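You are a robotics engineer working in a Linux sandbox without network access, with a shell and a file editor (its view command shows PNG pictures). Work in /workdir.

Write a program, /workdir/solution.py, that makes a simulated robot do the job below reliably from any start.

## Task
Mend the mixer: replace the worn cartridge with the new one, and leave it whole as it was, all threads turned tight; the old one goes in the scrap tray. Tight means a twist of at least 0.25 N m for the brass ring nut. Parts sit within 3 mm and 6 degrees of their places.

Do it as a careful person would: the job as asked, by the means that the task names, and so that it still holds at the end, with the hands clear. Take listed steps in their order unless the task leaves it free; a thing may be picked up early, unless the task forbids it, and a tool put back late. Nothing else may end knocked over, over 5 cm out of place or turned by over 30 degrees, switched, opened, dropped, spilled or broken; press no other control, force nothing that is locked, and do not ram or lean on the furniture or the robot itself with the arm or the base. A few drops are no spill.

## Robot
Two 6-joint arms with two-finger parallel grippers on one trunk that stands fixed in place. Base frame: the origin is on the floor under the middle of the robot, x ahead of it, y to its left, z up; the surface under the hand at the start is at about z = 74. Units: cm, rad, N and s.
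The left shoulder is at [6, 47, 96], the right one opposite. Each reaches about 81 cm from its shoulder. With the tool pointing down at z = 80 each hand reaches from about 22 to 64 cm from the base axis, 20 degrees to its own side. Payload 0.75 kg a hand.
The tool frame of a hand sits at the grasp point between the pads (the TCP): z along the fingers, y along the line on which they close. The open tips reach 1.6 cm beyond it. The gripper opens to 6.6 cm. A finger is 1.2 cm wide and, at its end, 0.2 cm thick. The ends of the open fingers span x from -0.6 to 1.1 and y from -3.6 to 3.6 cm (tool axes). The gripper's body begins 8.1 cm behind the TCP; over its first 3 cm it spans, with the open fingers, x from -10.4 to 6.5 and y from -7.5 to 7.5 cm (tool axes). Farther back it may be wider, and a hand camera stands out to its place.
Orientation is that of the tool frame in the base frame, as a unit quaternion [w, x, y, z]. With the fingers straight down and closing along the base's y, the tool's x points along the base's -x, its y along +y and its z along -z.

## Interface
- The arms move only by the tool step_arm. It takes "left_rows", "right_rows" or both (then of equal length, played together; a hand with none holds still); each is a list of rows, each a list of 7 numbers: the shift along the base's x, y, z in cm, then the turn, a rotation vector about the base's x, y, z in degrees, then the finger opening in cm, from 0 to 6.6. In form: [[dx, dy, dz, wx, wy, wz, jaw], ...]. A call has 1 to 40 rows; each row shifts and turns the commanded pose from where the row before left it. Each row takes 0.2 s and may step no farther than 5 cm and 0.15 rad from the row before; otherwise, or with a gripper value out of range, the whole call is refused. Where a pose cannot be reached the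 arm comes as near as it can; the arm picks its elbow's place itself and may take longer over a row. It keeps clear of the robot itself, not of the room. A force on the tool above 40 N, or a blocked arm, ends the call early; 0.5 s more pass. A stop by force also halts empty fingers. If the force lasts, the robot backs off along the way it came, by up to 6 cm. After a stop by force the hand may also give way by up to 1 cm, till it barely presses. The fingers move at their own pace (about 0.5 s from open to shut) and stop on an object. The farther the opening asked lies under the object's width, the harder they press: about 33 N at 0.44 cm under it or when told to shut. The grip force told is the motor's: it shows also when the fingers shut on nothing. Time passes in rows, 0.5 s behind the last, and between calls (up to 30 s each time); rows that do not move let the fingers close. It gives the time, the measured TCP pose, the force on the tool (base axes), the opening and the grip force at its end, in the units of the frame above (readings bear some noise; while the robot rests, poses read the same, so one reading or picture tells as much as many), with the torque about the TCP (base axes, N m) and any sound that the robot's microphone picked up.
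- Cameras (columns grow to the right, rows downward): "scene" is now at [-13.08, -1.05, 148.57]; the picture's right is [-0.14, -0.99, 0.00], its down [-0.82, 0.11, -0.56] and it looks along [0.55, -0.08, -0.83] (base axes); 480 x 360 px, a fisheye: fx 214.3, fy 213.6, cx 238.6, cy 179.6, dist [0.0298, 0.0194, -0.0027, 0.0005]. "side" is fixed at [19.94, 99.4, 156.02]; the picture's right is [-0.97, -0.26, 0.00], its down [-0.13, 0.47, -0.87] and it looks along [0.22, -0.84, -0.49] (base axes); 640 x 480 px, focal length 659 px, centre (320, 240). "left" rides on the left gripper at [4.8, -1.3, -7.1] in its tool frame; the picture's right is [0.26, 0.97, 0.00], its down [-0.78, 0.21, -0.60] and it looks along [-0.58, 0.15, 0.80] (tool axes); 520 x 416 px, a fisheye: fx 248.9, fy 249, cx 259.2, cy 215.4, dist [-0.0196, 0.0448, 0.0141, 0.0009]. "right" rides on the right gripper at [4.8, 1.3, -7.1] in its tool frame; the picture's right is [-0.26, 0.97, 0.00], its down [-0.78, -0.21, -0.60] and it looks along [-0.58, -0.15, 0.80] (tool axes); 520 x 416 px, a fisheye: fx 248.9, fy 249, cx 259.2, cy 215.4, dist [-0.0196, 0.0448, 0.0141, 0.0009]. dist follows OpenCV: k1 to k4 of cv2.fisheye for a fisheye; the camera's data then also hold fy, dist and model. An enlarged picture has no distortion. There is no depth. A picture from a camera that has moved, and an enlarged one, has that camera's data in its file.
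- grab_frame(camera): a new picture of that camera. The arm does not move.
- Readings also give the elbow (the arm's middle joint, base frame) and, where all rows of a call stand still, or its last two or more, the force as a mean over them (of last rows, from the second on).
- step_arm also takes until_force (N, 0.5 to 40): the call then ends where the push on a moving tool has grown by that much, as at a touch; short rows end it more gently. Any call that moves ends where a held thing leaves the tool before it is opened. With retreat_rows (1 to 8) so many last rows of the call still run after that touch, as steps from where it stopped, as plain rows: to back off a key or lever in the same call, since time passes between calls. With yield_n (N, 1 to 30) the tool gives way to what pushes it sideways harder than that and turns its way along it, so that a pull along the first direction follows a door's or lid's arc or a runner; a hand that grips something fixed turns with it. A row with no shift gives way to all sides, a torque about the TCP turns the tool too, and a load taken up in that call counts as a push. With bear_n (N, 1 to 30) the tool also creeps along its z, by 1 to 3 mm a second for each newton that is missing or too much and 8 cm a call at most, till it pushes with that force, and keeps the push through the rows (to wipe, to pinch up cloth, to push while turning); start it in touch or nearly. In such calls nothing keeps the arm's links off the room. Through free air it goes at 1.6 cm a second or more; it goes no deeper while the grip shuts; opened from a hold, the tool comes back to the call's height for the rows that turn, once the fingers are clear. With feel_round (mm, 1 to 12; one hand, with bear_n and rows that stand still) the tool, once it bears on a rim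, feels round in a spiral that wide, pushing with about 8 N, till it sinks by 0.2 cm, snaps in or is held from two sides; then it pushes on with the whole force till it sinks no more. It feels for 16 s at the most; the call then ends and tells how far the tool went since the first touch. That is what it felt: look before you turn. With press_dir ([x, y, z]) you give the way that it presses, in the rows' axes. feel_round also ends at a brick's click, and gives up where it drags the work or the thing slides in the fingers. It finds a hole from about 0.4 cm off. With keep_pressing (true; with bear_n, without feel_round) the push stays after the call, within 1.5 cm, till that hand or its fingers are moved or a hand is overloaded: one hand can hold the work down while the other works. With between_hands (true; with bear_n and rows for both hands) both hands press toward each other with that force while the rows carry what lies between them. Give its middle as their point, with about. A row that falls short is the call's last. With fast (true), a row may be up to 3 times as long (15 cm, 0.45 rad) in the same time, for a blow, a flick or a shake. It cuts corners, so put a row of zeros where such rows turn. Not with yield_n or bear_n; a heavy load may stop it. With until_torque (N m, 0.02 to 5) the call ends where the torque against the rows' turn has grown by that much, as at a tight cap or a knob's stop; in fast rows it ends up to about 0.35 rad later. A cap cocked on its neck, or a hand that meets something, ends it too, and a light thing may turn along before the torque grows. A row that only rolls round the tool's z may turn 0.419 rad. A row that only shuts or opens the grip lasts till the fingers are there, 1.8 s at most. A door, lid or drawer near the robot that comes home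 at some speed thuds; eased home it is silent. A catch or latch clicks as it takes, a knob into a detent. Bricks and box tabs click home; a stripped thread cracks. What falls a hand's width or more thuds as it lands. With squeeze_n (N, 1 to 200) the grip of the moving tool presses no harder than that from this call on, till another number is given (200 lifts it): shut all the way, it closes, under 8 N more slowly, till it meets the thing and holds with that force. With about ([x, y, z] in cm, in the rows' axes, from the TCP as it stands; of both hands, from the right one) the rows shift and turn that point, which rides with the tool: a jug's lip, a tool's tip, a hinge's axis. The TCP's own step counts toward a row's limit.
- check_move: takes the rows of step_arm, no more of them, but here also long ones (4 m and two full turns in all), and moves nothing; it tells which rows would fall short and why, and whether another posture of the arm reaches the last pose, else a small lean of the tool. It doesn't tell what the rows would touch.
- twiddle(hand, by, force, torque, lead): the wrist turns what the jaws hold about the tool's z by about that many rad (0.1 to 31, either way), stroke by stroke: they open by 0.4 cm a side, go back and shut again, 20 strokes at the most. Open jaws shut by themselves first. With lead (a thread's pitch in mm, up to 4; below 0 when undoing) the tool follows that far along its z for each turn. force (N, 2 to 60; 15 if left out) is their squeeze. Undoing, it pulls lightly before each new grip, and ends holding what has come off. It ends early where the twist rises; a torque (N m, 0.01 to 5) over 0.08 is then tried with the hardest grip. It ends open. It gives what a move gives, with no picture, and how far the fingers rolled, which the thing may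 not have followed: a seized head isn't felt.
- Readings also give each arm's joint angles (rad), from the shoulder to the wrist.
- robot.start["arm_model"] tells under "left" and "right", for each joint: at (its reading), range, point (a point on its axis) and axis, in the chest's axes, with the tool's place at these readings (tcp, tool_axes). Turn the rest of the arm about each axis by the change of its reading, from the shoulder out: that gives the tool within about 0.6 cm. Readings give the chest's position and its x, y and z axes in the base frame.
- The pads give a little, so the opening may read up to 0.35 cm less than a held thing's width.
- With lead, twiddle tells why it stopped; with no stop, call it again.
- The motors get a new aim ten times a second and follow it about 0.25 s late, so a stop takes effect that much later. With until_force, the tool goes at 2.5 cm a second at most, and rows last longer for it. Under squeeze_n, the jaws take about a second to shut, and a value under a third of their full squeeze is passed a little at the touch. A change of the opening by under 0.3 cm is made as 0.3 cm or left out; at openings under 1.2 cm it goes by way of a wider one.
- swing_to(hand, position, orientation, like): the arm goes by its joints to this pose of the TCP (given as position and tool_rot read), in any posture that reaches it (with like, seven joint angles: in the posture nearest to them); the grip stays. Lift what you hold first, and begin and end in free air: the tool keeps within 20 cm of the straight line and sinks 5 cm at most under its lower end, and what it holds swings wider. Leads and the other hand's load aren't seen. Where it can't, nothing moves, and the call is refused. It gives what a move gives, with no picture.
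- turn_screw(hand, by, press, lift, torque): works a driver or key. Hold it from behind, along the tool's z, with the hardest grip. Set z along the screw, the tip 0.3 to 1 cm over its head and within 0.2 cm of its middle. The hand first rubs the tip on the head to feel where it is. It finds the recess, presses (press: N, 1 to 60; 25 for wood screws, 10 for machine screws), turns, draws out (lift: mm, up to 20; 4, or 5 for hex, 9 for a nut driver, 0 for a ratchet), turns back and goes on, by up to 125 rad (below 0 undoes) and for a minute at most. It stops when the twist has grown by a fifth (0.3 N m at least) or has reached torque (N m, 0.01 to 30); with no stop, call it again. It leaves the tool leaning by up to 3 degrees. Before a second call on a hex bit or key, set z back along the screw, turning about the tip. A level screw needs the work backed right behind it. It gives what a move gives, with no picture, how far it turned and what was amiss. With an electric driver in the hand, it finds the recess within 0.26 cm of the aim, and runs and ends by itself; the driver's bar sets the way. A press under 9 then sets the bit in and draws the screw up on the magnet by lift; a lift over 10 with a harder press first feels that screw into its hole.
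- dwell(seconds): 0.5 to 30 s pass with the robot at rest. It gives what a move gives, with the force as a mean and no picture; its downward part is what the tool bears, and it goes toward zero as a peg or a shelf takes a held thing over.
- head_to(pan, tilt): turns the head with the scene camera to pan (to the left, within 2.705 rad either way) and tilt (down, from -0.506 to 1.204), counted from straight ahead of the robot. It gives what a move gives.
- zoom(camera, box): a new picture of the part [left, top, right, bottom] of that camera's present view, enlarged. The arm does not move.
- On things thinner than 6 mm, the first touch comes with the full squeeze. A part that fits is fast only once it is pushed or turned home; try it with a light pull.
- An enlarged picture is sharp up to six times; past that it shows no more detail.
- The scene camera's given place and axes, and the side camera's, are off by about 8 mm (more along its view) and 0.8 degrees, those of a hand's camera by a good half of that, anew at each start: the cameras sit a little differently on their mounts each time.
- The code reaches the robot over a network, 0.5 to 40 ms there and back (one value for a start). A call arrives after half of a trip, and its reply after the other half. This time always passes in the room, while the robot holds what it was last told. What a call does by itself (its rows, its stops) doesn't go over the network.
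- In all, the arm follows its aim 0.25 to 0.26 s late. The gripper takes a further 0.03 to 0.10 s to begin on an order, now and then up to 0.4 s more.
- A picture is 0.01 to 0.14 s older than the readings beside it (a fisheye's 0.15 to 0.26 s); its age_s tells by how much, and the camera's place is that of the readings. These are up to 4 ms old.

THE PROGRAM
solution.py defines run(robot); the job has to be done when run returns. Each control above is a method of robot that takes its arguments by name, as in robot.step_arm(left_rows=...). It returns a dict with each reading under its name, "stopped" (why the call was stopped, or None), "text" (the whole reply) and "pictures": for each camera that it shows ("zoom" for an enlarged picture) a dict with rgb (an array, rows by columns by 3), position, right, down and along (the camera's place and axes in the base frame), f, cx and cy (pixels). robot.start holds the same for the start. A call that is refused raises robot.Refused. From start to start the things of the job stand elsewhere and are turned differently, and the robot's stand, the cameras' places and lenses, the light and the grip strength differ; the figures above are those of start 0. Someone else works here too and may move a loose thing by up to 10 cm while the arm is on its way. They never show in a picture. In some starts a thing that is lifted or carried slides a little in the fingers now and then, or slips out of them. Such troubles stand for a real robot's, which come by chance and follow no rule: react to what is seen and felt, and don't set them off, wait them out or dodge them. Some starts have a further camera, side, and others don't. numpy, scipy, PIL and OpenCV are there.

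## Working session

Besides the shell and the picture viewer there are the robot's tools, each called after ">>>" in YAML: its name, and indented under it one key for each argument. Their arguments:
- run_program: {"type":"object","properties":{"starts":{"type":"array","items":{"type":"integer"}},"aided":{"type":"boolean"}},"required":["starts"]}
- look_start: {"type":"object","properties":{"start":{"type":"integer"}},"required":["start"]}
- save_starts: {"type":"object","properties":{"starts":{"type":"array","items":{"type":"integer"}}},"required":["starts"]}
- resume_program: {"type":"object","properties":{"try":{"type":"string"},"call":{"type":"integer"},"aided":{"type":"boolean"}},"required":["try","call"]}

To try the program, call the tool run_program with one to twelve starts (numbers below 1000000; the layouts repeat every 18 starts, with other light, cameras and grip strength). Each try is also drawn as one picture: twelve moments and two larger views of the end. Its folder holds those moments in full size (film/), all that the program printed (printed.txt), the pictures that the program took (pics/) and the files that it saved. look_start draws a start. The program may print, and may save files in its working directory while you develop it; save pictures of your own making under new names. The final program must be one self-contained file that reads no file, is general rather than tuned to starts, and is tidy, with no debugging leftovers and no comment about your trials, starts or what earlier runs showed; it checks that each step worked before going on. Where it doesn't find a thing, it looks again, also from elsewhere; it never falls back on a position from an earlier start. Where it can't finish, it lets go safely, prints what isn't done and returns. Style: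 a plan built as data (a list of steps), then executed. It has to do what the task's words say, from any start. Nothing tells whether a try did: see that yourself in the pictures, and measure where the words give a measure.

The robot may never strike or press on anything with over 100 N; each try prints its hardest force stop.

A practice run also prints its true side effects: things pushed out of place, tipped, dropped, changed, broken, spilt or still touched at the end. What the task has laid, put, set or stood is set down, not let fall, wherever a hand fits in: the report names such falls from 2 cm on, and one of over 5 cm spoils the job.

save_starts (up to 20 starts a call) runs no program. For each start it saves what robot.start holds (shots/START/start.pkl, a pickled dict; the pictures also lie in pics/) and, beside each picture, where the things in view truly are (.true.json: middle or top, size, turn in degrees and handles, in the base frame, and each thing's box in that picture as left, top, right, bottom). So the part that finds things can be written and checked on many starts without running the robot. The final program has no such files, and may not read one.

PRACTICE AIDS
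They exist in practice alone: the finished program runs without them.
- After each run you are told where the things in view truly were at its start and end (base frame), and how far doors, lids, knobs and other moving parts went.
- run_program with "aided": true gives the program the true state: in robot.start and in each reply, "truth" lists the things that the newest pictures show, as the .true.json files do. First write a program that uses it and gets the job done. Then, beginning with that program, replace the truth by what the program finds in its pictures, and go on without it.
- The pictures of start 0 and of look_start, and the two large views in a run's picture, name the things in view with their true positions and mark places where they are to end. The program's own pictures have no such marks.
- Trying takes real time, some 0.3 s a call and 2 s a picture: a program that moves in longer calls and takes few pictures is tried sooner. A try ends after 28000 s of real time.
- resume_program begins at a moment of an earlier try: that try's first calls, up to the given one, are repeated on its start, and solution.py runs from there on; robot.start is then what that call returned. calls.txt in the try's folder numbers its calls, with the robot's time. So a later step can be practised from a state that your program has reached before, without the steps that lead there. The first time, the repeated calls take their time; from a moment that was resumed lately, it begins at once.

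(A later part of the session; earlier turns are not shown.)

```bash
cd /workdir && cat src/e_bench.py; cat dev/r.sh dev/s.sh; cat dev/wrap.py
```

```text
# ---------------------------------------------------------------- the table, and room on it

LIFT = 3.0              # the open hand waits so far over a grip
LEAFLET_LEAN = 0.5      # cm back for each cm up
TILTS = (0, 15, 28)     # a tilted hand reaches farther
TILT_COST = 0.07
TIGHTEST = 0.3          # cm between a hand and the things round it
HANDS_APART = 0.5       # cm between two hands that hold one part
PADS_DOWN = DOWN @ shift(x=-PAD, z=-0.8)      # the tool pointing down, with the middle of its pads at the origin
CELL = 2.0              # cm between the poses of a route
BODY = np.array([[[-2.0, -7.5, -10.0], [2.0, 7.5, -7.3]],           # the hand's rail
                 [[2.0, -2.6, -10.0], [6.5, 2.6, -6.8]],            # its camera
                 [[-4.2, -4.2, -22.0], [4.2, 4.2, -9.0]],           # the wrist
                 [[-11.3, -2.7, -14.3], [-4.2, 2.7, -9.9]]])        # the housing at its back
FINGER = (-0.15, -1.85, -2.8), (0.9, 1.9, 2.8), (0.25, 2.25, 2.6)   # back, front and thickness at 0, 4.8 and 7 cm
CUTS = (0, 0.7, 1.4, 2.1, 3, 4, 5, 9)


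def hand_boxes(jaw, part=None, hold=None):
    """Opposite corners of boxes round the hand and what it holds, in the tool's axes."""
    boxes = list(BODY)
    for near, far in zip(CUTS, CUTS[1:]):
        back, front, thick = (np.interp(far, (0, 4.8, 7), sizes) for sizes in FINGER)
        boxes += [((back, y, TIPS - far), (front, y + thick, TIPS - near)) for y in (jaw / 2, -jaw / 2 - thick)]
    for points in part.skin(0.1) if part else []:
        boxes.append((apply(hold, points).min(0), apply(hold, points).max(0)))
    return np.array(boxes)


def opening(width):
    return min(width + 2.1, OPEN)


def grip_on(part, tilt=0.0):
    """The tool's pose in the axes of the part that it takes."""
    return shift(z=part.grip - 0.8 + 0.006 * tilt) @ pitch(-tilt) @ PADS_DOWN


def grips_on(part, tilt, askew=0):
    """The same from all sides; the lever's only up to so many degrees off its arm."""
    return np.array([spin(yaw) @ grip_on(part, tilt) for yaw in range(0, 360, 15)
                     if part is not LEVER or abs(wrap(yaw, 180)) <= askew])


def gaps(tools, boxes, points):
    """For poses of the tool, the least distance from boxes that ride with it to points; 4 cm at most."""
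    least, middles, halves = [], boxes.mean(1).T[..., None], np.ptp(boxes, axis=1).T[..., None] / 2
    low, high = boxes.min((0, 1))[:, None] - 4, boxes.max((0, 1))[:, None] + 4
    for tool in tools:
        local = tool[:3, :3].T @ (points - tool[:3, 3]).T
        local = local.compress(((local > low) & (local < high)).all(0), 1)
        outside = np.maximum(abs(local[:, None] - middles) - halves, 0)
        least.append((outside * outside).sum(0).min(initial=16))
    return np.sqrt(least)


def second_grip(part, first, width, tilt):
    """The grip on a part that keeps farthest from a hand that holds it with the first one, and how far."""
    steps = np.stack(np.meshgrid(*[np.linspace(0, 1, 5)] * 3), -1).reshape(-1, 3)
    hand = apply(first, np.vstack([low + steps * (high - low) for low, high in hand_boxes(width)]))
    grips = grips_on(part, tilt, 45)
    room = np.min([gaps(grips, hand_boxes(jaw), hand) for jaw in (part.width, opening(part.width))], axis=0)
    return grips[room.argmax()], room.max()


@lru_cache(None)
def pinches_on(part):
    """The tool's poses in the axes of a fallen part that it may pick up, each with the part's width there.

    They take it from its top, or so that the other hand can take it from there, or the lever from behind its hub.
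    """
    ways = [(grip, part.width) for tilt in range(-40, 41, 10) for grip in grips_on(part, tilt, 30)]
    for tilt, yaw in product(range(50, 110, 10) if part is LEVER else (), (0, 180)):
        ways.append((shift(*HUB) @ pitch(-tilt) @ spin(yaw) @ PADS_DOWN, part.width))
    alike = ([0], [180]) if part is LEVER else [range(0, 360, 10)]
    for (pads, width), tilt, yaws in product(part.pinches, range(-90, 270, 15), alike):
        tools = [pads @ spin(yaw) @ pitch(-tilt) @ PADS_DOWN for yaw in yaws]
        if tools[0][2, 2] > -0.25 and second_grip(part, tools[0], width, 0)[1] > HANDS_APART:
            ways += [(tool, width) for tool in tools]
    return ways


def poses_at(spots, yaws):
    """Upright poses, by spot and yaw."""
    poses = np.tile([spin(yaw) for yaw in yaws], (len(spots), 1, 1, 1))
    poses[..., :3, 3] = np.array(spots)[:, None]
    return poses


class Bench:
    """Where the things are, and where a hand fits in."""

    def __init__(self, mixer, borders, leaflet):
        self.mixer, self.borders, self.leaflet = mixer, borders, leaflet
        self.seated = {part: part.home for part in (WORN, NUT, DOME, LEVER)}
        self.places, self.last, self.fallen = {}, {}, set()

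    def pose(self, part):
        return self.mixer @ shift(z=self.seated[part]) if part in self.seated else self.places[part]

    def knows(self, part):
        return part in self.seated or part in self.places

    def forget(self, part):
        if self.knows(part):
            self.last[part] = self.pose(part)
        self.seated.pop(part, None)
        self.places.pop(part, None)
        self.fallen.discard(part)

    def note_fallen(self, part, pose):
        if part in (NEW, WORN) and self.on_axis(pose):
            self.seated[part] = pose[2, 3] - TABLE
        elif lean(pose) < 8 and pose[2, 3] < TABLE + 1.5 and not self.in_tray(pose):
            self.places[part] = upright((*pose[:2, 3], TABLE), heading(pose))
        else:
            self.places[part] = pose
            self.fallen.add(part)

    def on_axis(self, pose):
        """True if a pose is up on the mixer."""
        at = (inv(self.mixer) @ pose)[:3, 3]
        return norm(at[:2]) < 4 and at[2] > 8

    def in_tray(self, pose):
        return TRAY in self.places and (abs(inv(self.places[TRAY]) @ pose)[:2, 3] < (5.4, 4.4)).all()

    def things(self, but=None):
        return [(MIXER, self.mixer)] + [(part, self.pose(part)) for part in (*self.seated, *self.places) if part is not but]

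    def hide_others(self, view, part):
        for thing, pose in self.things(part):
            view.hide_part(thing, pose)

    def inland(self, spots):
        """How far points lie from the table's edges."""
        return np.min([-apply(inv(border), spots)[..., 0] for border in self.borders], axis=0)

    def obstacles(self, but=None):
        return np.vstack([apply(pose, np.vstack(part.skin(0.1))) for part, pose in self.things(but)])

    def room(self, tools, boxes, points, floor=TABLE):
        """For poses of the tool, the least distance from boxes that ride with it to points, the floor or the leaflet."""
        corners = np.array([[x, y, z, 1] for box in boxes for x in box[:, 0] for y in box[:, 1] for z in box[:, 2]])
        planes = [np.r_[UP, -floor]]
        if self.leaflet is not None:
            planes.append(unit(np.array([-1, 0, LEAFLET_LEAN, 0])) @ inv(self.leaflet))
        return np.minimum(gaps(tools, boxes, points), [(planes @ tool @ corners.T).min() for tool in tools])

    def merits(self, arm, tools, boxes, but, roll=125, slanting=False):
        """How well poses of the tool suit an arm that comes from above, or along its fingers; minus infinity if not."""
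        def backed(cm):
            return tools @ shift(z=-cm) if slanting else shift(z=cm) @ tools
        askew, leans, points = abs(arm.askew(tools)), lean(tools @ DOWN), self.obstacles(but)
        spare = np.minimum(arm.spare(tools), arm.spare(backed(LIFT + 2.6)))
        room = np.where((spare > 0) & (leans < 43) & arm.can_bend(tools, roll) & arm.can_bend(backed(7), roll + 5), 4.0, 0)
        for cm in (0, 2, 4.5, 7):
            free = room > TIGHTEST
            room[free] = np.minimum(room[free], self.room(backed(cm)[free], boxes, points, 0))
        merit = np.interp(room, (TIGHTEST, 0.9, 2.3), (-4, 1.35, 3.45), left=-np.inf)
        return merit + np.interp(spare, (0, 0.5, 2.5), (-3, 0.2, 1)) - askew * (0.006 + 0.002 * leans)

    def best_grip(self, arm, part, tilts):
        """The best pose of the tool to take a part in, the part's width there and the fingers' opening; or None."""
        if part in self.fallen:
            return self.best_pinch(arm, part)
        pose, options = self.pose(part), []
        pose = pose if part is LEVER else upright(pose[:3, 3])
        jaw = OPEN if part in self.seated else opening(part.width)
        boxes = BODY if part in self.seated else hand_boxes(jaw)
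        for tilt in tilts:
            tools = pose @ grips_on(part, tilt)
            options += zip(self.merits(arm, tools, boxes, part) - TILT_COST * tilt + arm.is_near(tools), tools)
        merit, tool = max(options, key=lambda option: option[0])
        return (tool, part.width, jaw) if merit > -np.inf else None

    def best_pinch(self, arm, part):
        """The same for a fallen part."""
        pose, ways, options = self.pose(part), pinches_on(part), []
        ground = apply(pose, part.skin(0.1)[0])[:, 2].min()
        for width, play in product({width for _, width in ways}, (1.4, 0.8)):
            jaw = OPEN if self.on_axis(pose) else min(width + play, OPEN)
            tools = pose @ np.array([grip for grip, wide in ways if wide == width])
            tips = np.array([[x, y, TIPS, 1] for x in (-0.1, 0.86) for y in (-jaw / 2, jaw / 2)])
            tools = tools[(tools @ tips.T)[:, 2].min(1) > ground - 0.4]
            boxes = BODY if self.on_axis(pose) else hand_boxes(jaw)
            merit = self.merits(arm, tools, boxes, part, 160, True) + arm.is_near(tools) + 2 * play + (jaw == arm.jaw) / 2
            merit -= TILT_COST * lean(tools @ DOWN) + 10 * abs(tools[:, 2, 1])
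            options += [(one, tool, width, jaw) for one, tool in zip(merit, tools) if one > -np.inf]
        return max(options, key=lambda option: option[0])[1:] if options else None

    def setting_merits(self, arm, part, grip, spots, pull=0.0):
        """The best pose to set a part down in at each spot, and its merit; pull draws it to the arm's own side."""
        poses = poses_at(spots, np.arange(0, 360, 15))
        merit = self.merits(arm, poses @ grip, hand_boxes(opening(part.width), part, inv(grip)), part)
        merit += pull * arm.side * (poses @ np.r_[part.skin()[-1].mean(0), 1])[..., 1]
        return poses[np.arange(len(spots)), merit.argmax(1)], merit.max(1)

    def best_spot(self, arm, part, grip, taker=None, tilts=(0,)):
        """The merit and pose of the best place on the table for a part held with a grip, where the taker can get it."""
        steps, radius = np.arange(-32, 32.1, 1.2), part.bars[0][2]
        spots = self.mixer[:3, 3] + [[x, y, 0] for x in steps for y in steps if 10 < np.hypot(x, y) < 32]
        inland = self.inland(spots) - radius
        free = norm(spots[:, None, :2] - self.obstacles(part)[:, :2], axis=-1).min(1) - radius
        keep = (inland > 1.4) & (free > 1.2)
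        poses, merit = self.setting_merits(arm, part, grip, spots[keep], 0.0 if taker else 0.05)
        merit += (np.interp(inland, (0, 3.5, 8), (0, 2.8, 4)) + 0.5 * np.minimum(free, 3.5))[keep]
        if taker:
            merit += np.max([self.setting_merits(taker, part, grip_on(part, tilt), spots[keep])[1] - TILT_COST * tilt
                             for tilt in tilts], axis=0)
        return merit.max(), poses[merit.argmax()] if np.isfinite(merit).any() else None

    def can_relay(self, arm, part, tilt, taker, tilts):
        return self.best_spot(arm, part, grip_on(part, tilt), taker, tilts)[1] is not None

    def tray_spot(self, arm, grip):
        """A pose in the tray for the worn cartridge, held with a grip; None if there is none."""
        offsets = np.array([[x, y, TRAY_FLOOR] for x in (-2, -1, 0, 1, 2) for y in (-1.2, 0, 1.2)])
        tray = self.places.pop(TRAY)
        poses, merit = self.setting_merits(arm, WORN, grip, apply(tray, offsets))
        self.places[TRAY] = tray
        merit = merit - 0.4 * norm(offsets[:, :2], axis=1)
        return poses[merit.argmax()] if np.isfinite(merit).any() else None

    def route(self, arm, goal, jaw):
        """Poses to go through to a goal, clear of everything; a held part is carried low."""
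        start, boxes = arm.pose, hand_boxes(arm.gap if arm.held else jaw, arm.held, arm.hold)
        swing = arm.askew(goal) + arm.bearing(goal) - arm.askew(start) - arm.bearing(start)
        levels = round((goal - start)[2, 3] / CELL)
        end = shift(z=-levels * CELL) @ goal
        track = [start, *between([start, frame((spin(swing / 2) @ start)[:3, :3], (start + end)[:3, 3] / 2), end], CELL)]
        points = self.obstacles()
        least = min(0.8, self.room([start, goal], boxes, points).min() - 0.2)

        def tool(step, level):
            return goal if (step, level) == (len(track) - 1, levels) else arm.within_reach(shift(z=level * CELL) @ track[step])

        @lru_cache(None)
        def cost(step, level):
            pose = tool(step, level)
            room = self.room([pose], boxes, points)[0]
            if room < least or pose[2, 3] > max(114, start[2, 3] + 1):
                return np.inf
            if arm.held:
                return 1 + 0.25 * ((pose @ arm.hold)[2, 3] - TABLE) + 3 * max(2.5 - room, 0) ** 2
            return 1 + max(3.5 - room, 0) ** 2

        way = cheapest_way(cost, (0, 0), (len(track) - 1, levels))
        if way is None:
            raise Trouble("the %s arm finds no free way" % arm.name)
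        return [tool(*cell) for cell in way[1:]]
#!/bin/bash
# r.sh RUN [max]: the story of the rescues in a run
grep "DROP\|= over\|= fallen\|!!\|> hand_over\|> pick_up\|> set_down\|Error\|^==== end" runs/$1/log.txt | sed -n '/DROP\|!!/,$p' | sed 's/  */ /g; s/z\[0. 0.\] //; s/\[ /[/g; s/ foot.*tilt/ tilt/; s/<true#[0-9]*/<t/' | cut -c1-130 | uniq | head -${2:-40}
#!/bin/bash
# s.sh LOG FROM TO [pattern] : compact excerpt between call numbers
python3 - "$@" <<'P'
import sys,re
f,a,b=sys.argv[1],int(sys.argv[2]),int(sys.argv[3]); pat=sys.argv[4] if len(sys.argv)>4 else '.'
n=0
for l in open(f if f.endswith('txt') else f+'/log.txt'):
    m=re.match(r' *(#|fit v)(\d+)',l) or re.search(r'(@)(\d+)',l)
    if m: n=int(m.group(2))
    if a<=n<=b and re.search(pat,l) and not re.match(r' *#\d+ dwel gap=\S+ *$',l):
        l=re.sub(r'\s+',' ',l.strip()).replace('[ ','[').replace(' ]',']').replace(', ',' ').replace('d[0. 0. 0.] ','').replace('w[0. 0. 0.] ','')
        l=re.sub(r' t=[\d.]+ p=\[[^\]]*\]','',l); print(l[:260])
P


import pickle, sys, io, time, traceback
from PIL import Image
np.set_printoptions(precision=2, suppress=True, linewidth=200)
LOG = open('log.txt', 'w'); DEPTH = [0]; SPY = [None]
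RESUME = None
def log(*a): print(' ' * DEPTH[0] + ' '.join(str(x) for x in a), file=LOG, flush=True)
PARTS = {p.name: p for p in (MIXER, NEW, WORN, NUT, DOME, LEVER, TRAY)}
TRUE = {'new cartridge': 'new cartridge', 'worn cartridge': 'worn cartridge', 'ring nut': 'brass ring nut', 'dome cover': 'dome cover', 'lever': 'mixer lever', 'scrap tray': 'scrap tray'}
class Spy:
    def __init__(s, robot):
        s.r = robot; s.start = robot.start; s.Refused = robot.Refused; s.truth = {}; s.n = 0; s.take(robot.start); s.clock = 0
    def take(s, r):
        for t in r.get('truth') or []:
            if 'centre' in t: s.truth[t['name']] = dict(t, n=s.n)
    def __getattr__(s, name):
        f = getattr(s.r, name)
        def call(**kw):
            r = f(**kw); s.n += 1; s.take(r); s.clock = r.get('clock', s.clock)
            if 'clock' in r and name != 'head_to':
                h = kw.get('hand') or ('left' if 'left_rows' in kw else 'right')
                std = ('clock', 'left_', 'right_', 'chest', 'head pan', 'left joints', 'right joints')
                ex = ' | '.join(l for l in r['text'].split('\n') if not l.startswith(std))
                o = {k: v for k, v in kw.items() if not k.endswith('rows') and k != 'hand'}
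                rows = np.array(kw.get(h + '_rows', [[0] * 7]))
                if name == 'dwell':
                    log(f"#{s.n} dwel gap={r['right_finger_gap']},{r['left_finger_gap']} {ex[:300] if 'heard' in ex else ''}")
                else:
                    log(f"#{s.n} {h[0]} n{len(rows)} d{rows[:,:3].sum(0)} w{rows[:,3:6].sum(0).round(1)} {o or ''} t={r['clock']} p={r[h+'_position']} F={r[h+'_ft_force']} Tz={r[h+'_wrist_torque'][2]} gap={r[h+'_finger_gap']} gf={r[h+'_gripper_force']} {ex[:300]}")
            return r
        return call
def truth(part):
    t = SPY[0].truth.get(TRUE.get(part.name))
    return '' if t is None else f"<true#{t['n']} {t['centre']} foot {t['foot_top_z'][0]} yaw {wrap(t['yaw'] + 90):.1f} tilt {t['tilt']}>"
def pstr(T): return f"{T[:3,3]} z{np.degrees(T[:2,2]).round(1)} yaw {heading(T):.1f}"
def show(a):
    if isinstance(a, (Part, Arm)): return a.name
    if isinstance(a, np.ndarray): return pstr(a) if a.shape == (4, 4) else str(a)
    if isinstance(a, (View, Fit, Head)) or callable(a): return type(a).__name__
    if isinstance(a, float): return f'{a:.2f}'
    return str(a)[:60]
def traced(cls, name, after=None, quiet=False):
    f = getattr(cls, name)
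    def g(s, *a, **k):
        if not quiet: log('>', name, getattr(s, 'name', ''), *[show(x) for x in a], *[f'{p}={show(x)}' for p, x in k.items()], f'@{SPY[0].n}')
        DEPTH[0] += 1
        try:
            r = f(s, *a, **k)
            if after: after(s, r, *a, **k)
            return r
        except ValueError as e:
            if not getattr(e, 'told', 0): log('!! ValueError', traceback.format_exc()); e.told = 1
            raise
        except Trouble as e:
            if not getattr(e, 'told', 0): log('!!', e); e.told = 1
            raise
        finally: DEPTH[0] -= 1
    g.__name__ = name; setattr(cls, name, g)
VIEWS = []
def draw(view):
    im = view.rgb.copy(); im[view.hidden] = im[view.hidden] * 0.8 + np.array([0, 0, 40])
    for f in view.fits:
        if f.count:
            for u, g in zip(f.pixels, f.matches): cv2.circle(im, tuple(int(a) for a in np.round(u * 16)), 14, (int(255 * (1 - g)), int(255 * g), 0), -1, cv2.LINE_AA, 4)
    return im
def flush():
    for v in VIEWS:
        Image.fromarray(draw(v)).save(f'v{v.n}.jpg', quality=88)
        d = {k: x for k, x in v.__dict__.items() if k not in ('log', 'fits', 'rgb', 'hidden', 'rim')}
        d['png'] = {k: cv2.imencode('.png', getattr(v, k).astype(np.uint8))[1] for k in ('rgb', 'hidden', 'rim')}
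        pickle.dump(d, open(f'v{v.n}.pkl', 'wb'))
    VIEWS.clear()
_init = View.__init__
def init(s, picture):
    _init(s, picture); s.fits = []; s.asked = []; s.n = SPY[0].n; s.truth = dict(SPY[0].truth)
    if s.n: VIEWS.append(s)
View.__init__ = init
_fit = fit
def fit(view, guess, cov, shape):
    f = _fit(view, guess, cov, shape); view.fits.append(f); who = getattr(getattr(shape, '__self__', None), 'name', None) or shape.__qualname__.split('.')[0]
    view.asked.append((who, guess, cov, f.pose))
    d = untwist(inv(guess) @ f.pose); log(f'fit v{view.n} {who} n{f.count} sc{f.score:.0f} sh{f.share:.2f} wh{f.whole:.2f} d{d[:3]} {np.degrees(d[3:]).round(1)}'); return f
def a_sight(s, r, camera, part, *a): log('= sight', part.name, r and pstr(s.bench.places[part]), truth(part))
def a_hold(s, r, *a):
    log('= hold' if r else '!! unseen hold', s.held.name, pstr(inv(s.hold) ), 'at', pstr(s.pose @ s.hold), truth(s.held))
def a_settle(s, r, pose, tip=0.0, *a, **k): log('= miss', ((s.pose - pose) @ [0, 0, tip, 1])[:3], f'{apart(s.pose, pose)[1]:.2f}')
def a_place(s, r, *a): log('= place', r, 'err', np.degrees(s.errors[:6]).round(1), s.errors[6:9], 'tool', pstr(s.pose @ DOWN))
def a_lower(s, r, *a): log(f'= z {s.pose[2,3]:.2f} strain {s.strain:.2f}', *([pstr(s.pose @ s.hold)] if s.held else []))
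def a_survey(s, r): log('= mixer', pstr(s.bench.mixer), truth(DOME), [f'{-apply(inv(b), s.bench.mixer[:3,3])[0]:.1f}/{heading(b):.0f}' for b in s.bench.borders])
def a_over(s, r, part, at): log(f'= over {r[0]:.2f}', r[1][:3, 3], f'lean {lean(r[1]):.0f}', truth(part))
def a_fallen(s, r, arm, part): log('= fallen', r, s.bench.places[part][:3, 3], f'lean {lean(s.bench.places[part]):.0f}', truth(part))
AFTER = {'sight': a_sight, 'survey': a_survey, 'look_over': a_over, 'sight_fallen': a_fallen}
for n, f in list(vars(Job).items()):
    if callable(f) and n not in ('__init__', 'park', 'clear_of_mixer', 'locate', 'grip_nut', 'holder', 'pincher'): traced(Job, n, AFTER.get(n))
def a_round(s, r, c, k): log('= round', c - apply(s.pose, (PAD, 0, 0)))
traced(Arm, 'roll_round', a_round, True); traced(Arm, 'measure_hold', a_hold, True); traced(Arm, 'settle', a_settle); traced(Arm, 'learn_place', a_place, True); traced(Arm, 'lower', a_lower, True)
PLAN = [(n, getattr(Job, f.__name__), *a) for n, f, *a in PLAN]
class P(pickle.Pickler):
    def persistent_id(s, o):
        return 'robot' if isinstance(o, Spy) else o.name if isinstance(o, Part) else 'Job' if o is Job else None
def state(job):
    d = lambda o, skip=(): {k: v for k, v in o.__dict__.items() if k not in skip}
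    return dict(arms=[d(a, ('reply', 'wide')) for a in job.arms], bench=job.bench and d(job.bench), job=d(job, ('arms', 'bench', 'head', 'main')), n=SPY[0].n,
                wide=job.head and d(job.head.wide, ('fits',)), first=job.head and d(job.head.first, ('fits',)))
_attempt = attempt
def attempt(job, name, step, *things):
    flush(); k = [p[0] for p in PLAN].index(name); log(f'==== {k} {name} @{SPY[0].n} t={SPY[0].clock}')
    P(open(f'ck{SPY[0].n}.pkl', 'wb')).dump(dict(state(job), step=k))
    return _attempt(job, name, step, *things)
def restored(path):
    class U(pickle.Unpickler):
        def persistent_load(s, i): return SPY[0] if i == 'robot' else PARTS[i]
    d = U(open(path, 'rb')).load()
    def make(cls, dd): o = cls.__new__(cls); o.__dict__.update(dd); return o
    job = make(Job, d['job']); job.arms = [make(Arm, a) for a in d['arms']]; job.main = job.arms[0]; job.bench = make(Bench, d['bench'])
    job.head = make(Head, dict(robot=SPY[0], wide=make(View, dict(d['wide'], fits=[])), first=make(View, dict(d['first'], fits=[])))); SPY[0].n = d['n']
    return job, d['step']
_run = run
def run(robot):
    global Job, PLAN
    SPY[0] = Spy(robot)
    try:
        if RESUME:
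            job, k = restored(RESUME[0])
            for step in PLAN[k:RESUME[1]]:
                if not attempt(job, *step): print('FAILED', step[0]); break
        else: _run(SPY[0])
    except Exception:
        log(traceback.format_exc()); print(traceback.format_exc()[-600:])
    finally:
        log(f'==== end @{SPY[0].n} t={SPY[0].clock}'); flush()
```

```bash
cd /workdir && grep -n "did not close" runs/052_start11/log.txt; dev/r.sh 052_start11 60
```

```text
416:  !! the fingers did not close on the new cartridge
461:  !! the fingers did not close on the new cartridge
713:  !! the fingers did not close on the new cartridge
 DROP new cartridge 3.1
 > set_down right [31.77 -0.22 74. ] yaw 105.0 @64
> pick_up right new cartridge (0,) @84
 DROP new cartridge 5.2
 !! the new cartridge slipped out of the hand
 = over 0.42 [32.78 -1.7 74.8 ] lean 86 <t [31.5, -3.5, 75.5] tilt 90>
 = over 0.00 [37.26 -13.71 84.38] lean 17 <t [31.5, -3.5, 75.5] tilt 90>
 = over 0.00 [35.59 29.7 75.87] lean 89 <t [31.5, -3.5, 75.5] tilt 90>
 = over 0.49 [32.84 -2.02 75.25] lean 86 <t [31.5, -3.5, 75.5] tilt 90>
 > pick_up right new cartridge @151
 = fallen True [32.81 -1.94 75.3 ] lean 85 <t [31.5, -3.5, 75.5] tilt 90>
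 = fallen True [32.77 -1.89 75.23] lean 86 <t [31.5, -3.5, 75.5] tilt 90>
 > hand_over right right (0,) @173
 !! the fingers did not close on the new cartridge
 > hand_over right right (0,) @204
 !! the fingers did not close on the new cartridge
 > hand_over right right (0,) @237
 > set_down left [31.77 2.18 74. ] yaw -105.0 @269
> pick_up right new cartridge (0,) @288
 DROP new cartridge 6.3
 !! the new cartridge slipped out of the hand
 = over 0.56 [36.07 -0.51 75.52] lean 89 <t [35.3, -2.1, 75.5] tilt 90>
 > pick_up right new cartridge @325
 = fallen True [36.13 -0.58 75.48] lean 88 <t [35.3, -2.1, 75.5] tilt 90>
 = fallen True [36.11 -0.57 75.31] lean 86 <t [35.3, -2.1, 75.5] tilt 90>
 > hand_over right right (0,) @346
 !! the fingers did not close on the new cartridge
 > hand_over right right (0,) @381
 > set_down left [31.77 2.18 74. ] yaw -105.0 @415
> pick_up right new cartridge (0,) @433
 DROP new cartridge 3.0
 > set_down right [31.77 -0.22 74. ] yaw -30.0 @459
==== end @478 t=796.8
```

```bash
cd /workdir && cat src/c_shapes.py src/cc_find.py
```

```text
# ---------------------------------------------------------------- the things (cm)
# The mixer's axes stand on the table under its body, x along the spout. A part's axes stand at its foot.

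TABLE = 74.0
BLOCK = (4.99, 7.495, 4.43)
SPOUT = ((0, 0, 6.373), (18.5, 0, 13.094))
LEVER_ARM = np.array([[2.3, 0, 2.03], [8.58, 0, 3.3]])
HUB = np.array([0, 0, 1.2])
DOTS = np.array([[0, -0.7, 2.53], [0, 0.7, 2.53]])
LUGS = np.array([[-1.63, 0, 2.84], [1.63, 0, 2.84]])
PITCH = 0.15
THREAD = 3 * PITCH      # how far the ring nut rises till it is free
TRAY_FLOOR = 0.4
BLUE, RED, YELLOW, LIGHT = np.array([[-1, 0, 1], [1, -1.6, 0.6], [-0.3, 1.3, -1], [0.33, 0.33, 0.33]], np.float32)


def ring(radius, z, count, kind="any"):
    return *arc(radius, z, 0, np.pi, count), kind


def near_rim(radius, z, eye, count, kind="any"):
    return *arc(radius, z, np.arctan2(eye[1], eye[0]), 1.4, count), kind


def foot_rim(radius, z, eye, count):
    return near_rim(radius, z, eye, count) if eye[2] > z else ring(radius, z, 2 * count)


def walls(radius, low, high, eye, count):
    return [(*flank, "any") for flank in flanks((0, 0, low), (0, 0, high), radius, eye, count)]


def rim_bars(x, y, z, radius):
    corners = [(x, -y, z), (x, y, z), (-x, y, z), (-x, -y, z)]
    return [(corners[k], corners[(k + 1) % 4], radius) for k in range(4)]


def oblong(x, y, z, counts):
    return [(*line(a, b, counts[k % 2]), "any") for k, (a, b, _) in enumerate(rim_bars(x, y, z, 0))]


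def post(radius, low, high):
    return (0, 0, low), (0, 0, high), radius


def mixer_edges(eye):
    a, b = np.array(SPOUT)
    return [*oblong(*BLOCK, (26, 18)), near_rim(2.911, 4.96, eye, 24, "light"), *walls(2.6, 5.5, 11, eye, 10),
            *[(*flank, "any") for flank in flanks(a + 0.19 * (b - a), a + 0.84 * (b - a), 1.091, eye, 24)],
            ring(2.6, 11.2, 48), near_rim(1.845, 11.2, eye, 16), *walls(1.845, 11.4, 13, eye, 4),
            ring(1.845, 13.2, 36), ring(1.639, 13.2, 36)]


def rounded_box(middle, half, radius, eye):
    edges, axes, half = [], np.eye(3), np.array(half) - radius
    for k, a, b in product(range(3), (1, -1), (1, -1)):
        faces = np.array([a * axes[k - 1], b * axes[k - 2]])
        at = middle + half * faces.sum(0)
        out = unit(np.cross(axes[k], eye - at))
        if (faces @ out).prod() > 0:
            at += radius * out * np.sign(faces[0] @ out)
            edges.append((*line(at - half * axes[k], at + half * axes[k], int(20 * half[k]) + 1), "any"))
    return edges


def cartridge_edges(eye):
    return [foot_rim(1.5, 0.1, eye, 20), *walls(1.5, 0.2, 3.3, eye, 12), ring(1.5, 3.43, 32), ring(1.418, 3.595, 32),
            near_rim(1.05, 3.595, eye, 12), *walls(1.05, 3.9, 4.8, eye, 4), ring(1.05, 4.883, 28), ring(0.95, 5.0, 28),
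            *rounded_box(5.89 * UP, (0.45, 0.45, 0.89), 0.08, eye),
            *[edge for lug in LUGS for edge in rounded_box(lug, (0.2, 0.22, 0.44), 0.06, eye)]]


def plain_cartridge_edges(eye):
    return [foot_rim(1.5, 0, eye, 16), *walls(1.5, 0.2, 3.3, eye, 18), ring(1.48, 3.5, 16),
            *walls(1.05, 3.8, 4.8, eye, 6), ring(1.03, 4.95, 12), ring(0.45, 6.745, 10)]


def nut_edges(eye):
    return [ring(2.155, 1.99, 48), ring(2.215, 1.92, 48), ring(1.107, 1.99, 40), foot_rim(2.19, 0, eye, 20)]


def dome_edges(eye):
    return [ring(1.132, 4.0, 50), near_rim(2.604, 3.134, eye, 30), foot_rim(2.6, 0.05, eye, 20),
            *walls(2.6, 0.2, 3.0, eye, 6)]


def lever_edges(eye):
    edges = [ring(2.096, 2.3, 48), ring(1.9, 2.505, 40), foot_rim(2.096, 0, eye, 20), *walls(2.096, 0.2, 2.1, eye, 5)]
    for dot, kind in zip(DOTS, ("red", "blue")):
        points, directions, _ = ring(0.297, 0, 14)
        edges.append((points + dot, directions, kind))
    return edges


def cup_edges(radius, height, rings, eye):
    """A cup's wall, and the rings in it that show from below; the first of them is its mouth."""
    edges = walls(radius, 0.2, height, eye, 6)
    for inner, z in rings if eye[2] < 0 else ():
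        points, directions, kind = ring(inner, z, 36)
        seen = norm((points + (eye - points) * z / (z - eye[2]))[:, :2], axis=1) < rings[0][0] + 0.01
        edges.append((points[seen], directions[seen], kind))
    return edges


def arm_edges(eye):
    """The lever's flat arm, and the square hole under its hub."""
    (a, b), edges = LEVER_ARM, []
    along, wide = unit(b - a), np.array([0, 1.0, 0])
    thick, side, end = np.cross(along, wide), unit(np.cross(along, eye - a)), unit(np.cross(wide, eye - b))
    for out in (side, -side):
        off = 0.53 * np.sign(out @ wide) * wide + 0.11 * np.sign(out @ thick) * thick + 0.24 * out
        edges.append((*line(a + off, b + off - 0.3 * along, 20), "any"))
    end *= np.sign(end @ along)
    tip = b + 0.11 * np.sign(end @ thick) * thick + 0.24 * (end - along)
    edges.append((*line(tip - 0.5 * wide, tip + 0.5 * wide, 5), "any"))
    return unhidden(edges, eye, [post(2.04, 0, 2.25)]) + (oblong(0.48, 0.48, 0, (4, 4)) if eye[2] < 0 else [])


def tray_edges(eye):
    edges = []
    for points, directions, _ in oblong(5.4, 4.4, 0, (20, 24)):
        far = (eye - points[0]) @ np.cross(directions[0], UP) < 0
        edges.append((points[2:-2] + UP * (2.4 if far else 0.1), directions[2:-2], "red"))
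    return edges


@dataclass(eq=False)
class Part:
    name: str
    edges: object           # its outline, as a function of the eye's place
    bars: list              # round bars that fill it
    home: float = 0.0       # height of its foot in the whole mixer
    meets: float = 0.0      # height above home at which it first meets the mixer
    play: float = 0.0       # how far off the axis it may be there
    top: float = 0.0        # height above the foot at which it is pressed home
    grip: float = 0.0       # height above the foot at which the hand takes it
    width: float = 0.0      # its width there
    period: int = 0         # degrees after which it is the same again; 0 if it is round
    yaws: tuple = (0,)      # turns to try in looking for it
    patch: tuple = ()       # its colour: a tint, least and most excess over the table's, height, outer and inner radius
    lies: tuple = ()        # the ways it may lie after a fall: degrees about its x, then about y
    pinches: tuple = ()     # where to pick it up then, leaving its grip free: the pads' pose, and its width there
    plain: object = None    # a simpler outline for a fallen one
    more: object = None     # further edges that help to tell how it lies

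    def shape(self, eye):
        return unhidden(self.edges(eye), eye, self.bars)

    def any_way(self, eye):
        return unhidden((self.plain or self.edges)(eye), eye, self.bars) + (self.more(eye) if self.more else [])

    def laid(self, lie):
        """Its pose when it lies in this way on a spot."""
        pose = pitch(lie[1]) @ bank(lie[0]) @ shift(z=-self.bars[0][1][2] / 2)
        return shift(z=-apply(pose, self.skin(0.05)[0])[:, 2].min()) @ pose

    def skin(self, wider=0.0):
        """Points on the surface of each of its bars."""
        skins = []
        for a, b, radius in self.bars:
            a, b = np.array(a, float), np.array(b, float)
            side = unit(np.cross(b - a, [0.3, 1, 0]))
            rim = ring(radius + wider, 0, 4 + int(4 * radius))[0][:, :2] @ [side, np.cross(unit(b - a), side)]
            skins.append((np.linspace(a, b, int(norm(b - a) / 1.8) + 2)[:, None] + rim).reshape(-1, 3))
        return skins


MIXER = Part("mixer", mixer_edges, [post(2.55, 4.5, 11.15), post(1.8, 11.15, 13.1), (*SPOUT, 1.05),
                                    *rim_bars(4.6, 7.1, 3.9, 0.4), *rim_bars(4.6, 7.1, 1.5, 0.4),
                                    ((0, -10, 0), (0, 10, 0), 1.0)])
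NEW = Part("new cartridge", cartridge_edges, [post(1.47, 0, 3.4), post(1.0, 3.4, 4.85), post(0.44, 4.85, 6.7)],
           home=10.2, meets=3.0, play=0.09, grip=5.5, width=2.1, period=180, yaws=(0, 45),
           patch=(BLUE, 0.65, 3, 3.0, 1.3, -1), lies=((0, 0), (90, 0), (65, 0)), pinches=((shift(z=1.3), 3.0),),
           plain=plain_cartridge_edges)
WORN = replace(NEW, name="worn cartridge", patch=(BLUE, 0.12, 0.65, 3.0, 1.3, -1))
CUP_LIES = ((0, 0), (90, 0), (180, 0))
NUT = Part("ring nut", nut_edges, [post(2.13, 0, 1.88)],
           home=12.2, meets=2.6, play=0.15, grip=2.05, width=4.45,
           patch=(YELLOW, 0.2, 3, 1.9, 2.1, 1.2), lies=CUP_LIES, pinches=((shift(z=0.8), 4.45),),
           more=partial(cup_edges, 2.2, 1.8, ((1.99, 0), (1.11, 1.7), (1.21, 1.6))))
DOME = Part("dome cover", dome_edges, [post(2.55, -0.05, 3.0), post(1.9, 3.0, 3.6)],
            home=11.2, meets=3.0, play=0.1, top=4.0, grip=2.2, width=5.2,
            patch=(BLUE, 0.15, 0.65, 3.8, 2.1, 1.2), lies=CUP_LIES, pinches=((shift(z=1.5), 5.2),),
            more=partial(cup_edges, 2.6, 3.0, ((2.46, 0), (2.35, 0.08), (2.33, 3.08), (1.14, 3.87))))
LEVER = Part("lever", lever_edges, [post(2.04, 0, 2.25), (*LEVER_ARM, 0.8)],
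             home=15.57, meets=1.4, play=0.08, top=2.5, grip=2.0, width=4.2, period=360,
             lies=((0, 0), (0, 187), (90, 9), (-90, 9)), more=arm_edges,
             pinches=((shift(4.8, 0, 2.2), 1.55), (shift(6.2, 0, 2.82) @ pitch(-11.4) @ bank(90), 0.7)))
TRAY = Part("scrap tray", tray_edges, rim_bars(5.1, 4.1, 2.0, 0.25),
            period=180, yaws=(0, 45, 90, 135), patch=(RED, 0.3, 3, 1.2, 5.0, -1))


def mixer_shape(heights, doubtful=None):
    """The mixer with parts at these heights. A cartridge has play in it, so its own edges are left out."""
    bars = MIXER.bars[:3] + [(a + UP * z, b + UP * z, r) for part, z in heights.items() for a, b, r in part.bars]

    def shape(eye):
        edges = mixer_edges(eye)
        for part, z in heights.items():
            if part not in (WORN, NEW, doubtful):
                edges += [(points + UP * z, *rest) for points, *rest in part.edges(eye - UP * z)]
        return unhidden(edges, eye, bars)
    return shape


def seated_shape(part):
    """What shows of a part in the mixer."""
    bars = [(a - UP * part.home, b - UP * part.home, radius) for a, b, radius in MIXER.bars[:2]]
    return lambda eye: unhidden(part.shape(eye), eye, bars)


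def finger_shape(gap):
    edges = []
    for side in (1, -1):
        near, far = np.array([0.861, side * gap / 2, 1.6]), np.array([-0.101, side * gap / 2, 1.6])
        outer = near + [0, side * 0.234, 0]
        out, back = np.array([0.208, side * 0.413, -1]), np.array([-0.356, side * 0.098, -1])
        for points, directions in (line(outer + 0.15 * out, outer + 2.2 * out, 14),
                                   line(far + 5 * back, far + 0.2 * back, 20),
                                   line(0.85 * far + 0.15 * near, 0.15 * far + 0.85 * near, 6)):
            edges.append((points, -side * directions, "dark"))
    return lambda eye: edges


def finger_hulls(gap):
    wedge = np.array([[0.86, 0, 1.6], [-0.1, 0, 1.6], [0.86, 0.24, 1.6], [-0.1, 0.24, 1.6], [-3.2, 0.85, -7],
                      [1.9, 0.5, -3.4], [1.9, 2.3, -3.4], [1.9, 2.4, -7]])
    knuckle = np.array([[x, y, z] for x, z in ((1.6, -2.5), (2.6, -3.2), (3.1, -4.3), (2.8, -6.3), (0, -6.3))
                        for y in (0.5, 2.5)])
    for side in (1, -1):
        for part in (wedge, knuckle):
            part = (part + [0, gap / 2, 0]) * [1, side, 1]
            yield np.vstack([part * k + part[:, None] * (1 - k) for k in (0, 0.25, 0.5)]).reshape(-1, 3)


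# ---------------------------------------------------------------- finding things by their colour

class Chart:
    """A picture laid flat on a level plane, as a square of cells."""

    def __init__(self, view, middle, half, cell):
        steps, self.cell = np.arange(-half, half + cell / 2, cell), cell
        self.points = np.stack(np.meshgrid(steps, steps, [0.0], indexing="ij"), -1)[:, :, 0] + middle
        pixels = view.project(self.points)
        self.seen, self.log = view.shows(pixels), view.sample(view.log, pixels)

    def disc(self, outer, inner=-1.0):
        steps = np.arange(-int(outer / self.cell), int(outer / self.cell) + 1) * self.cell
        off = np.hypot(*np.meshgrid(steps, steps))
        return ((off <= outer) & (off >= inner)).astype(np.uint8)

    def mean(self, tint, outer, inner=-1.0):
        """A tint's mean over a disc or ring round each cell; not a number where little of that is seen."""
        kernel, seen = self.disc(outer, inner).astype(np.float32), self.seen.astype(np.float32)
        total, share = (cv2.filter2D(a, -1, kernel / kernel.sum()) for a in (self.log @ tint * seen, seen))
        return np.where(share > 0.45, total / np.maximum(share, 0.45), np.nan)

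    def peaks(self, merit, least, apart, count):
        merit, found = np.nan_to_num(merit, nan=-9), []
        while len(found) < count and merit.max() > least:
            at = np.unravel_index(merit.argmax(), merit.shape)
            found.append((merit[at], self.points[at]))
            merit[norm(self.points - self.points[at], axis=-1) < apart] = -9
        return found

    def patches(self, mask, thinnest):
        """The joined areas of a mask, without what is thinner than so many cm; the largest first."""
        mask = cv2.morphologyEx((mask & self.seen).astype(np.uint8), cv2.MORPH_OPEN, self.disc(thinnest / 2))
        count, labels = cv2.connectedComponents(mask)
        return sorted((labels == k for k in range(1, count)), key=lambda patch: -patch.sum())


def lever_guesses(view, middle, half):
    """Poses of a lever standing at the height of middle, by its red and its blue dot."""
    chart = Chart(view, middle + UP * DOTS[0, 2], half, 0.1)
    dull = np.nanpercentile(chart.mean(LIGHT, 1.0), 70) - chart.mean(LIGHT, 0.9, 0.45)
    red, blue = (np.minimum(chart.mean(tint, 0.25) - chart.mean(tint, 0.9, 0.45), dull + 0.1) for tint in (RED, BLUE))
    pairs = [(one * other, a, b) for one, a in chart.peaks(red, 0.12, 0.7, 25)
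             for other, b in chart.peaks(np.where(abs(norm(chart.points - a, axis=-1) - 1.42) < 0.3, blue, 0), 0.12, 1, 1)]
    return [upright((a + b) / 2 - UP * DOTS[0, 2], np.degrees(np.arctan2(*(b - a)[1::-1])) - 90)
            for _, a, b in sorted(pairs, key=lambda pair: -pair[0])[:3]]


def guesses(view, part, middle, half):
    """Poses on the table at which a part's colours show, within half cm of middle."""
    if part is LEVER:
        return lever_guesses(view, middle, half)
    tint, least, most, height, outer, inner = part.patch
    chart = Chart(view, middle + UP * height, half, max(outer / 12, half / 100, 0.2))
    merit = chart.mean(tint, outer, inner)
    if np.isnan(merit).all():
        return []
    merit = np.minimum(merit - np.nanmedian(merit), np.fmin(merit - chart.mean(tint, outer + 4, outer + 1.5) + 0.1, 9))
    return [upright(at - UP * height) for level, at in chart.peaks(merit, least, 2 * outer + 1, 10) if level < most]


def best_lie(view, part, groups, shape, slide):
    """The best fit of a part among groups of poses, each of which may be off by so many cm."""
    scale, fits = view.focal[0] / norm((view.pose - groups[0][0])[:3, 3]), []
    maps, cov = EdgeMaps(view, int(0.3 * scale), int(slide * scale)), spread(0.35, (6, 6, 12 if part.period else 0.1))
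    for poses in groups:
        rough = sorted((maps.match(inv(view.pose) @ pose, shape) for pose in poses), key=lambda one: -one[0])
        fits += [fit(view, pose, cov, shape) for _, pose in rough[:4]]
    return max(fits, key=lambda one: one.whole)


def lying_poses(part, at, levels):
    """Groups of poses in which a part may lie near a point, at one of these heights above the table."""
    return [[upright((at[0] + x, at[1] + y, TABLE + level), yaw) @ laid
             for x, y in product((-3, 0, 3), repeat=2) for yaw in range(0, 360, 10 if lie[0] % 180 or part is LEVER else 360)]
            for level in levels for lie, laid in zip(part.lies, map(part.laid, part.lies))]


def perched_poses(part, mixer):
    """Groups of poses in which a part may sit loosely on the mixer: level, cocked, or hung on the stem."""
    turns = [spin(yaw) for yaw in range(0, part.period or 1, 10)]
    cocked = [spin(yaw) @ pitch(16) for yaw in range(0, 360, 45)]
    groups = [[shift(z=up) @ pose for pose in poses]
              for up in (0.2, 0.8, 1.5) for poses in ([turns] if part.period else [turns, cocked])]
    if part is LEVER:
        groups += [[pose @ shift(0.4, 0, 1.6) @ pitch(down) for pose in turns] for down in range(15, 100, 15)]
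    return [[mixer @ shift(z=part.home) @ pose for pose in poses] for poses in groups]


def right_colour(view, found, part):
    """Tells the two cartridges apart."""
    blue = view.sample(view.log, view.pixels(apply(found.pose, ring(1.25, 2.8, 12)[0]))[None]) @ BLUE
    return part not in (NEW, WORN) or (np.percentile(blue, 75) > 0.33) == (part is NEW)


def closer(camera, view, part, rough, shape=None):
    """A part's fit in an enlarged picture, after a rough one in the view."""
    pose = view.pose @ rough.pose
    close = camera.enlarge(apply(pose, np.vstack(part.skin(0.7))))
    guess, cov = inv(close.pose) @ pose, 6 * rough.cov + spread(0.04, (0.4, 0.4, 4 if part.period else 0.1))
    found = fit(close, guess, cov, shape or part.shape)
    found.share, found.whole = (found.share + rough.share) / 2, np.sqrt(found.whole * rough.whole)
    return close, found


def lugs_sorted_out(view, found):
    """A cartridge's fit or the one a quarter turn on, whichever has the lugs right."""
    def merit(one):
        return one.score + 5 * np.mean(view.sample(view.log, view.pixels(apply(one.pose, LUGS))[None]) @ BLUE)
    cov, turned = spread(0.05, 1.0), found.pose @ spin(90)
    return max((Fit(view, pose, pose, cov, NEW.shape) for pose in (found.pose, turned)), key=merit)


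def stood(view, pose):
    """A pose in the camera's axes, slid along the line of sight and set upright on the table."""
    return upright(view.on_plane(view.pixels(pose[:3, 3]), TABLE), heading(view.pose @ pose))


def nearest_border(view, start, way, swing, stretch, tint):
    """The nearest long straight edge on the table at which a tint jumps, going from a point roughly a given way.

    It is looked for within stretch to the sides. The result stands on it, with x pointing on.
    """
    out, found = np.arange(5, 46, 0.3), []
    grid = np.stack(np.meshgrid(out, np.arange(*stretch), [0.0], indexing="ij"), -1)[:, :, 0]
    for angle in way + np.arange(-swing, swing + 0.1, 1.0):
        pixels = view.project(apply(upright(start, angle), grid))
        values = view.sample(view.log, pixels) @ tint
        jump = (values[4:] - values[:-4]) * view.shows(pixels[2:-2])
        level = np.percentile(np.lib.stride_tricks.sliding_window_view(jump, 26, axis=1), 25, axis=-1).max(1)
        found += [(out[k + 2], np.clip(jump[k], 0, 2).mean(), angle) for k in np.flatnonzero(level > 1)]
    if not found:
        return None
    off, _, angle = max((one for one in found if one[0] < min(found)[0] + 2), key=lambda one: one[1])
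    return upright(start, angle) @ shift(off)


WORKPLACE = np.array([46, 0, TABLE]), 42       # the middle and half width of the table's near part


class Head:
    """The scene camera, turned to the table."""

    def __init__(self, robot):
        self.robot = robot
        robot.head_to(pan=0, tilt=0.95)
        robot.dwell(seconds=0.6)
        self.wide = View(robot.grab_frame(camera="scene")["pictures"]["scene"])
        self.first = self.look(*WORKPLACE)

    def enlarge(self, points):
        return View(self.robot.zoom(camera="scene", box=self.wide.box(points, 60))["pictures"]["zoom"])

    def look(self, middle, half):
        return self.enlarge(square(middle, half))

    def changes(self, view):
        """Where a new view of the workplace differs both from the first one and from the table; the plainest first."""
        before, now = (Chart(one, WORKPLACE[0] + 1.5 * UP, WORKPLACE[1], 0.3) for one in (self.first, view))
        table = now.seen & (norm(now.points - WORKPLACE[0], axis=-1) < 16)
        change, odd = (abs(log - np.median(log[table], axis=0)) for log in (now.log - before.log, now.log))
        now.log = np.minimum(np.minimum(change, odd), 0.5)
        return [at for _, at in now.peaks(now.mean(LIGHT, 1.5), 0.07, 5, 12)]
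```

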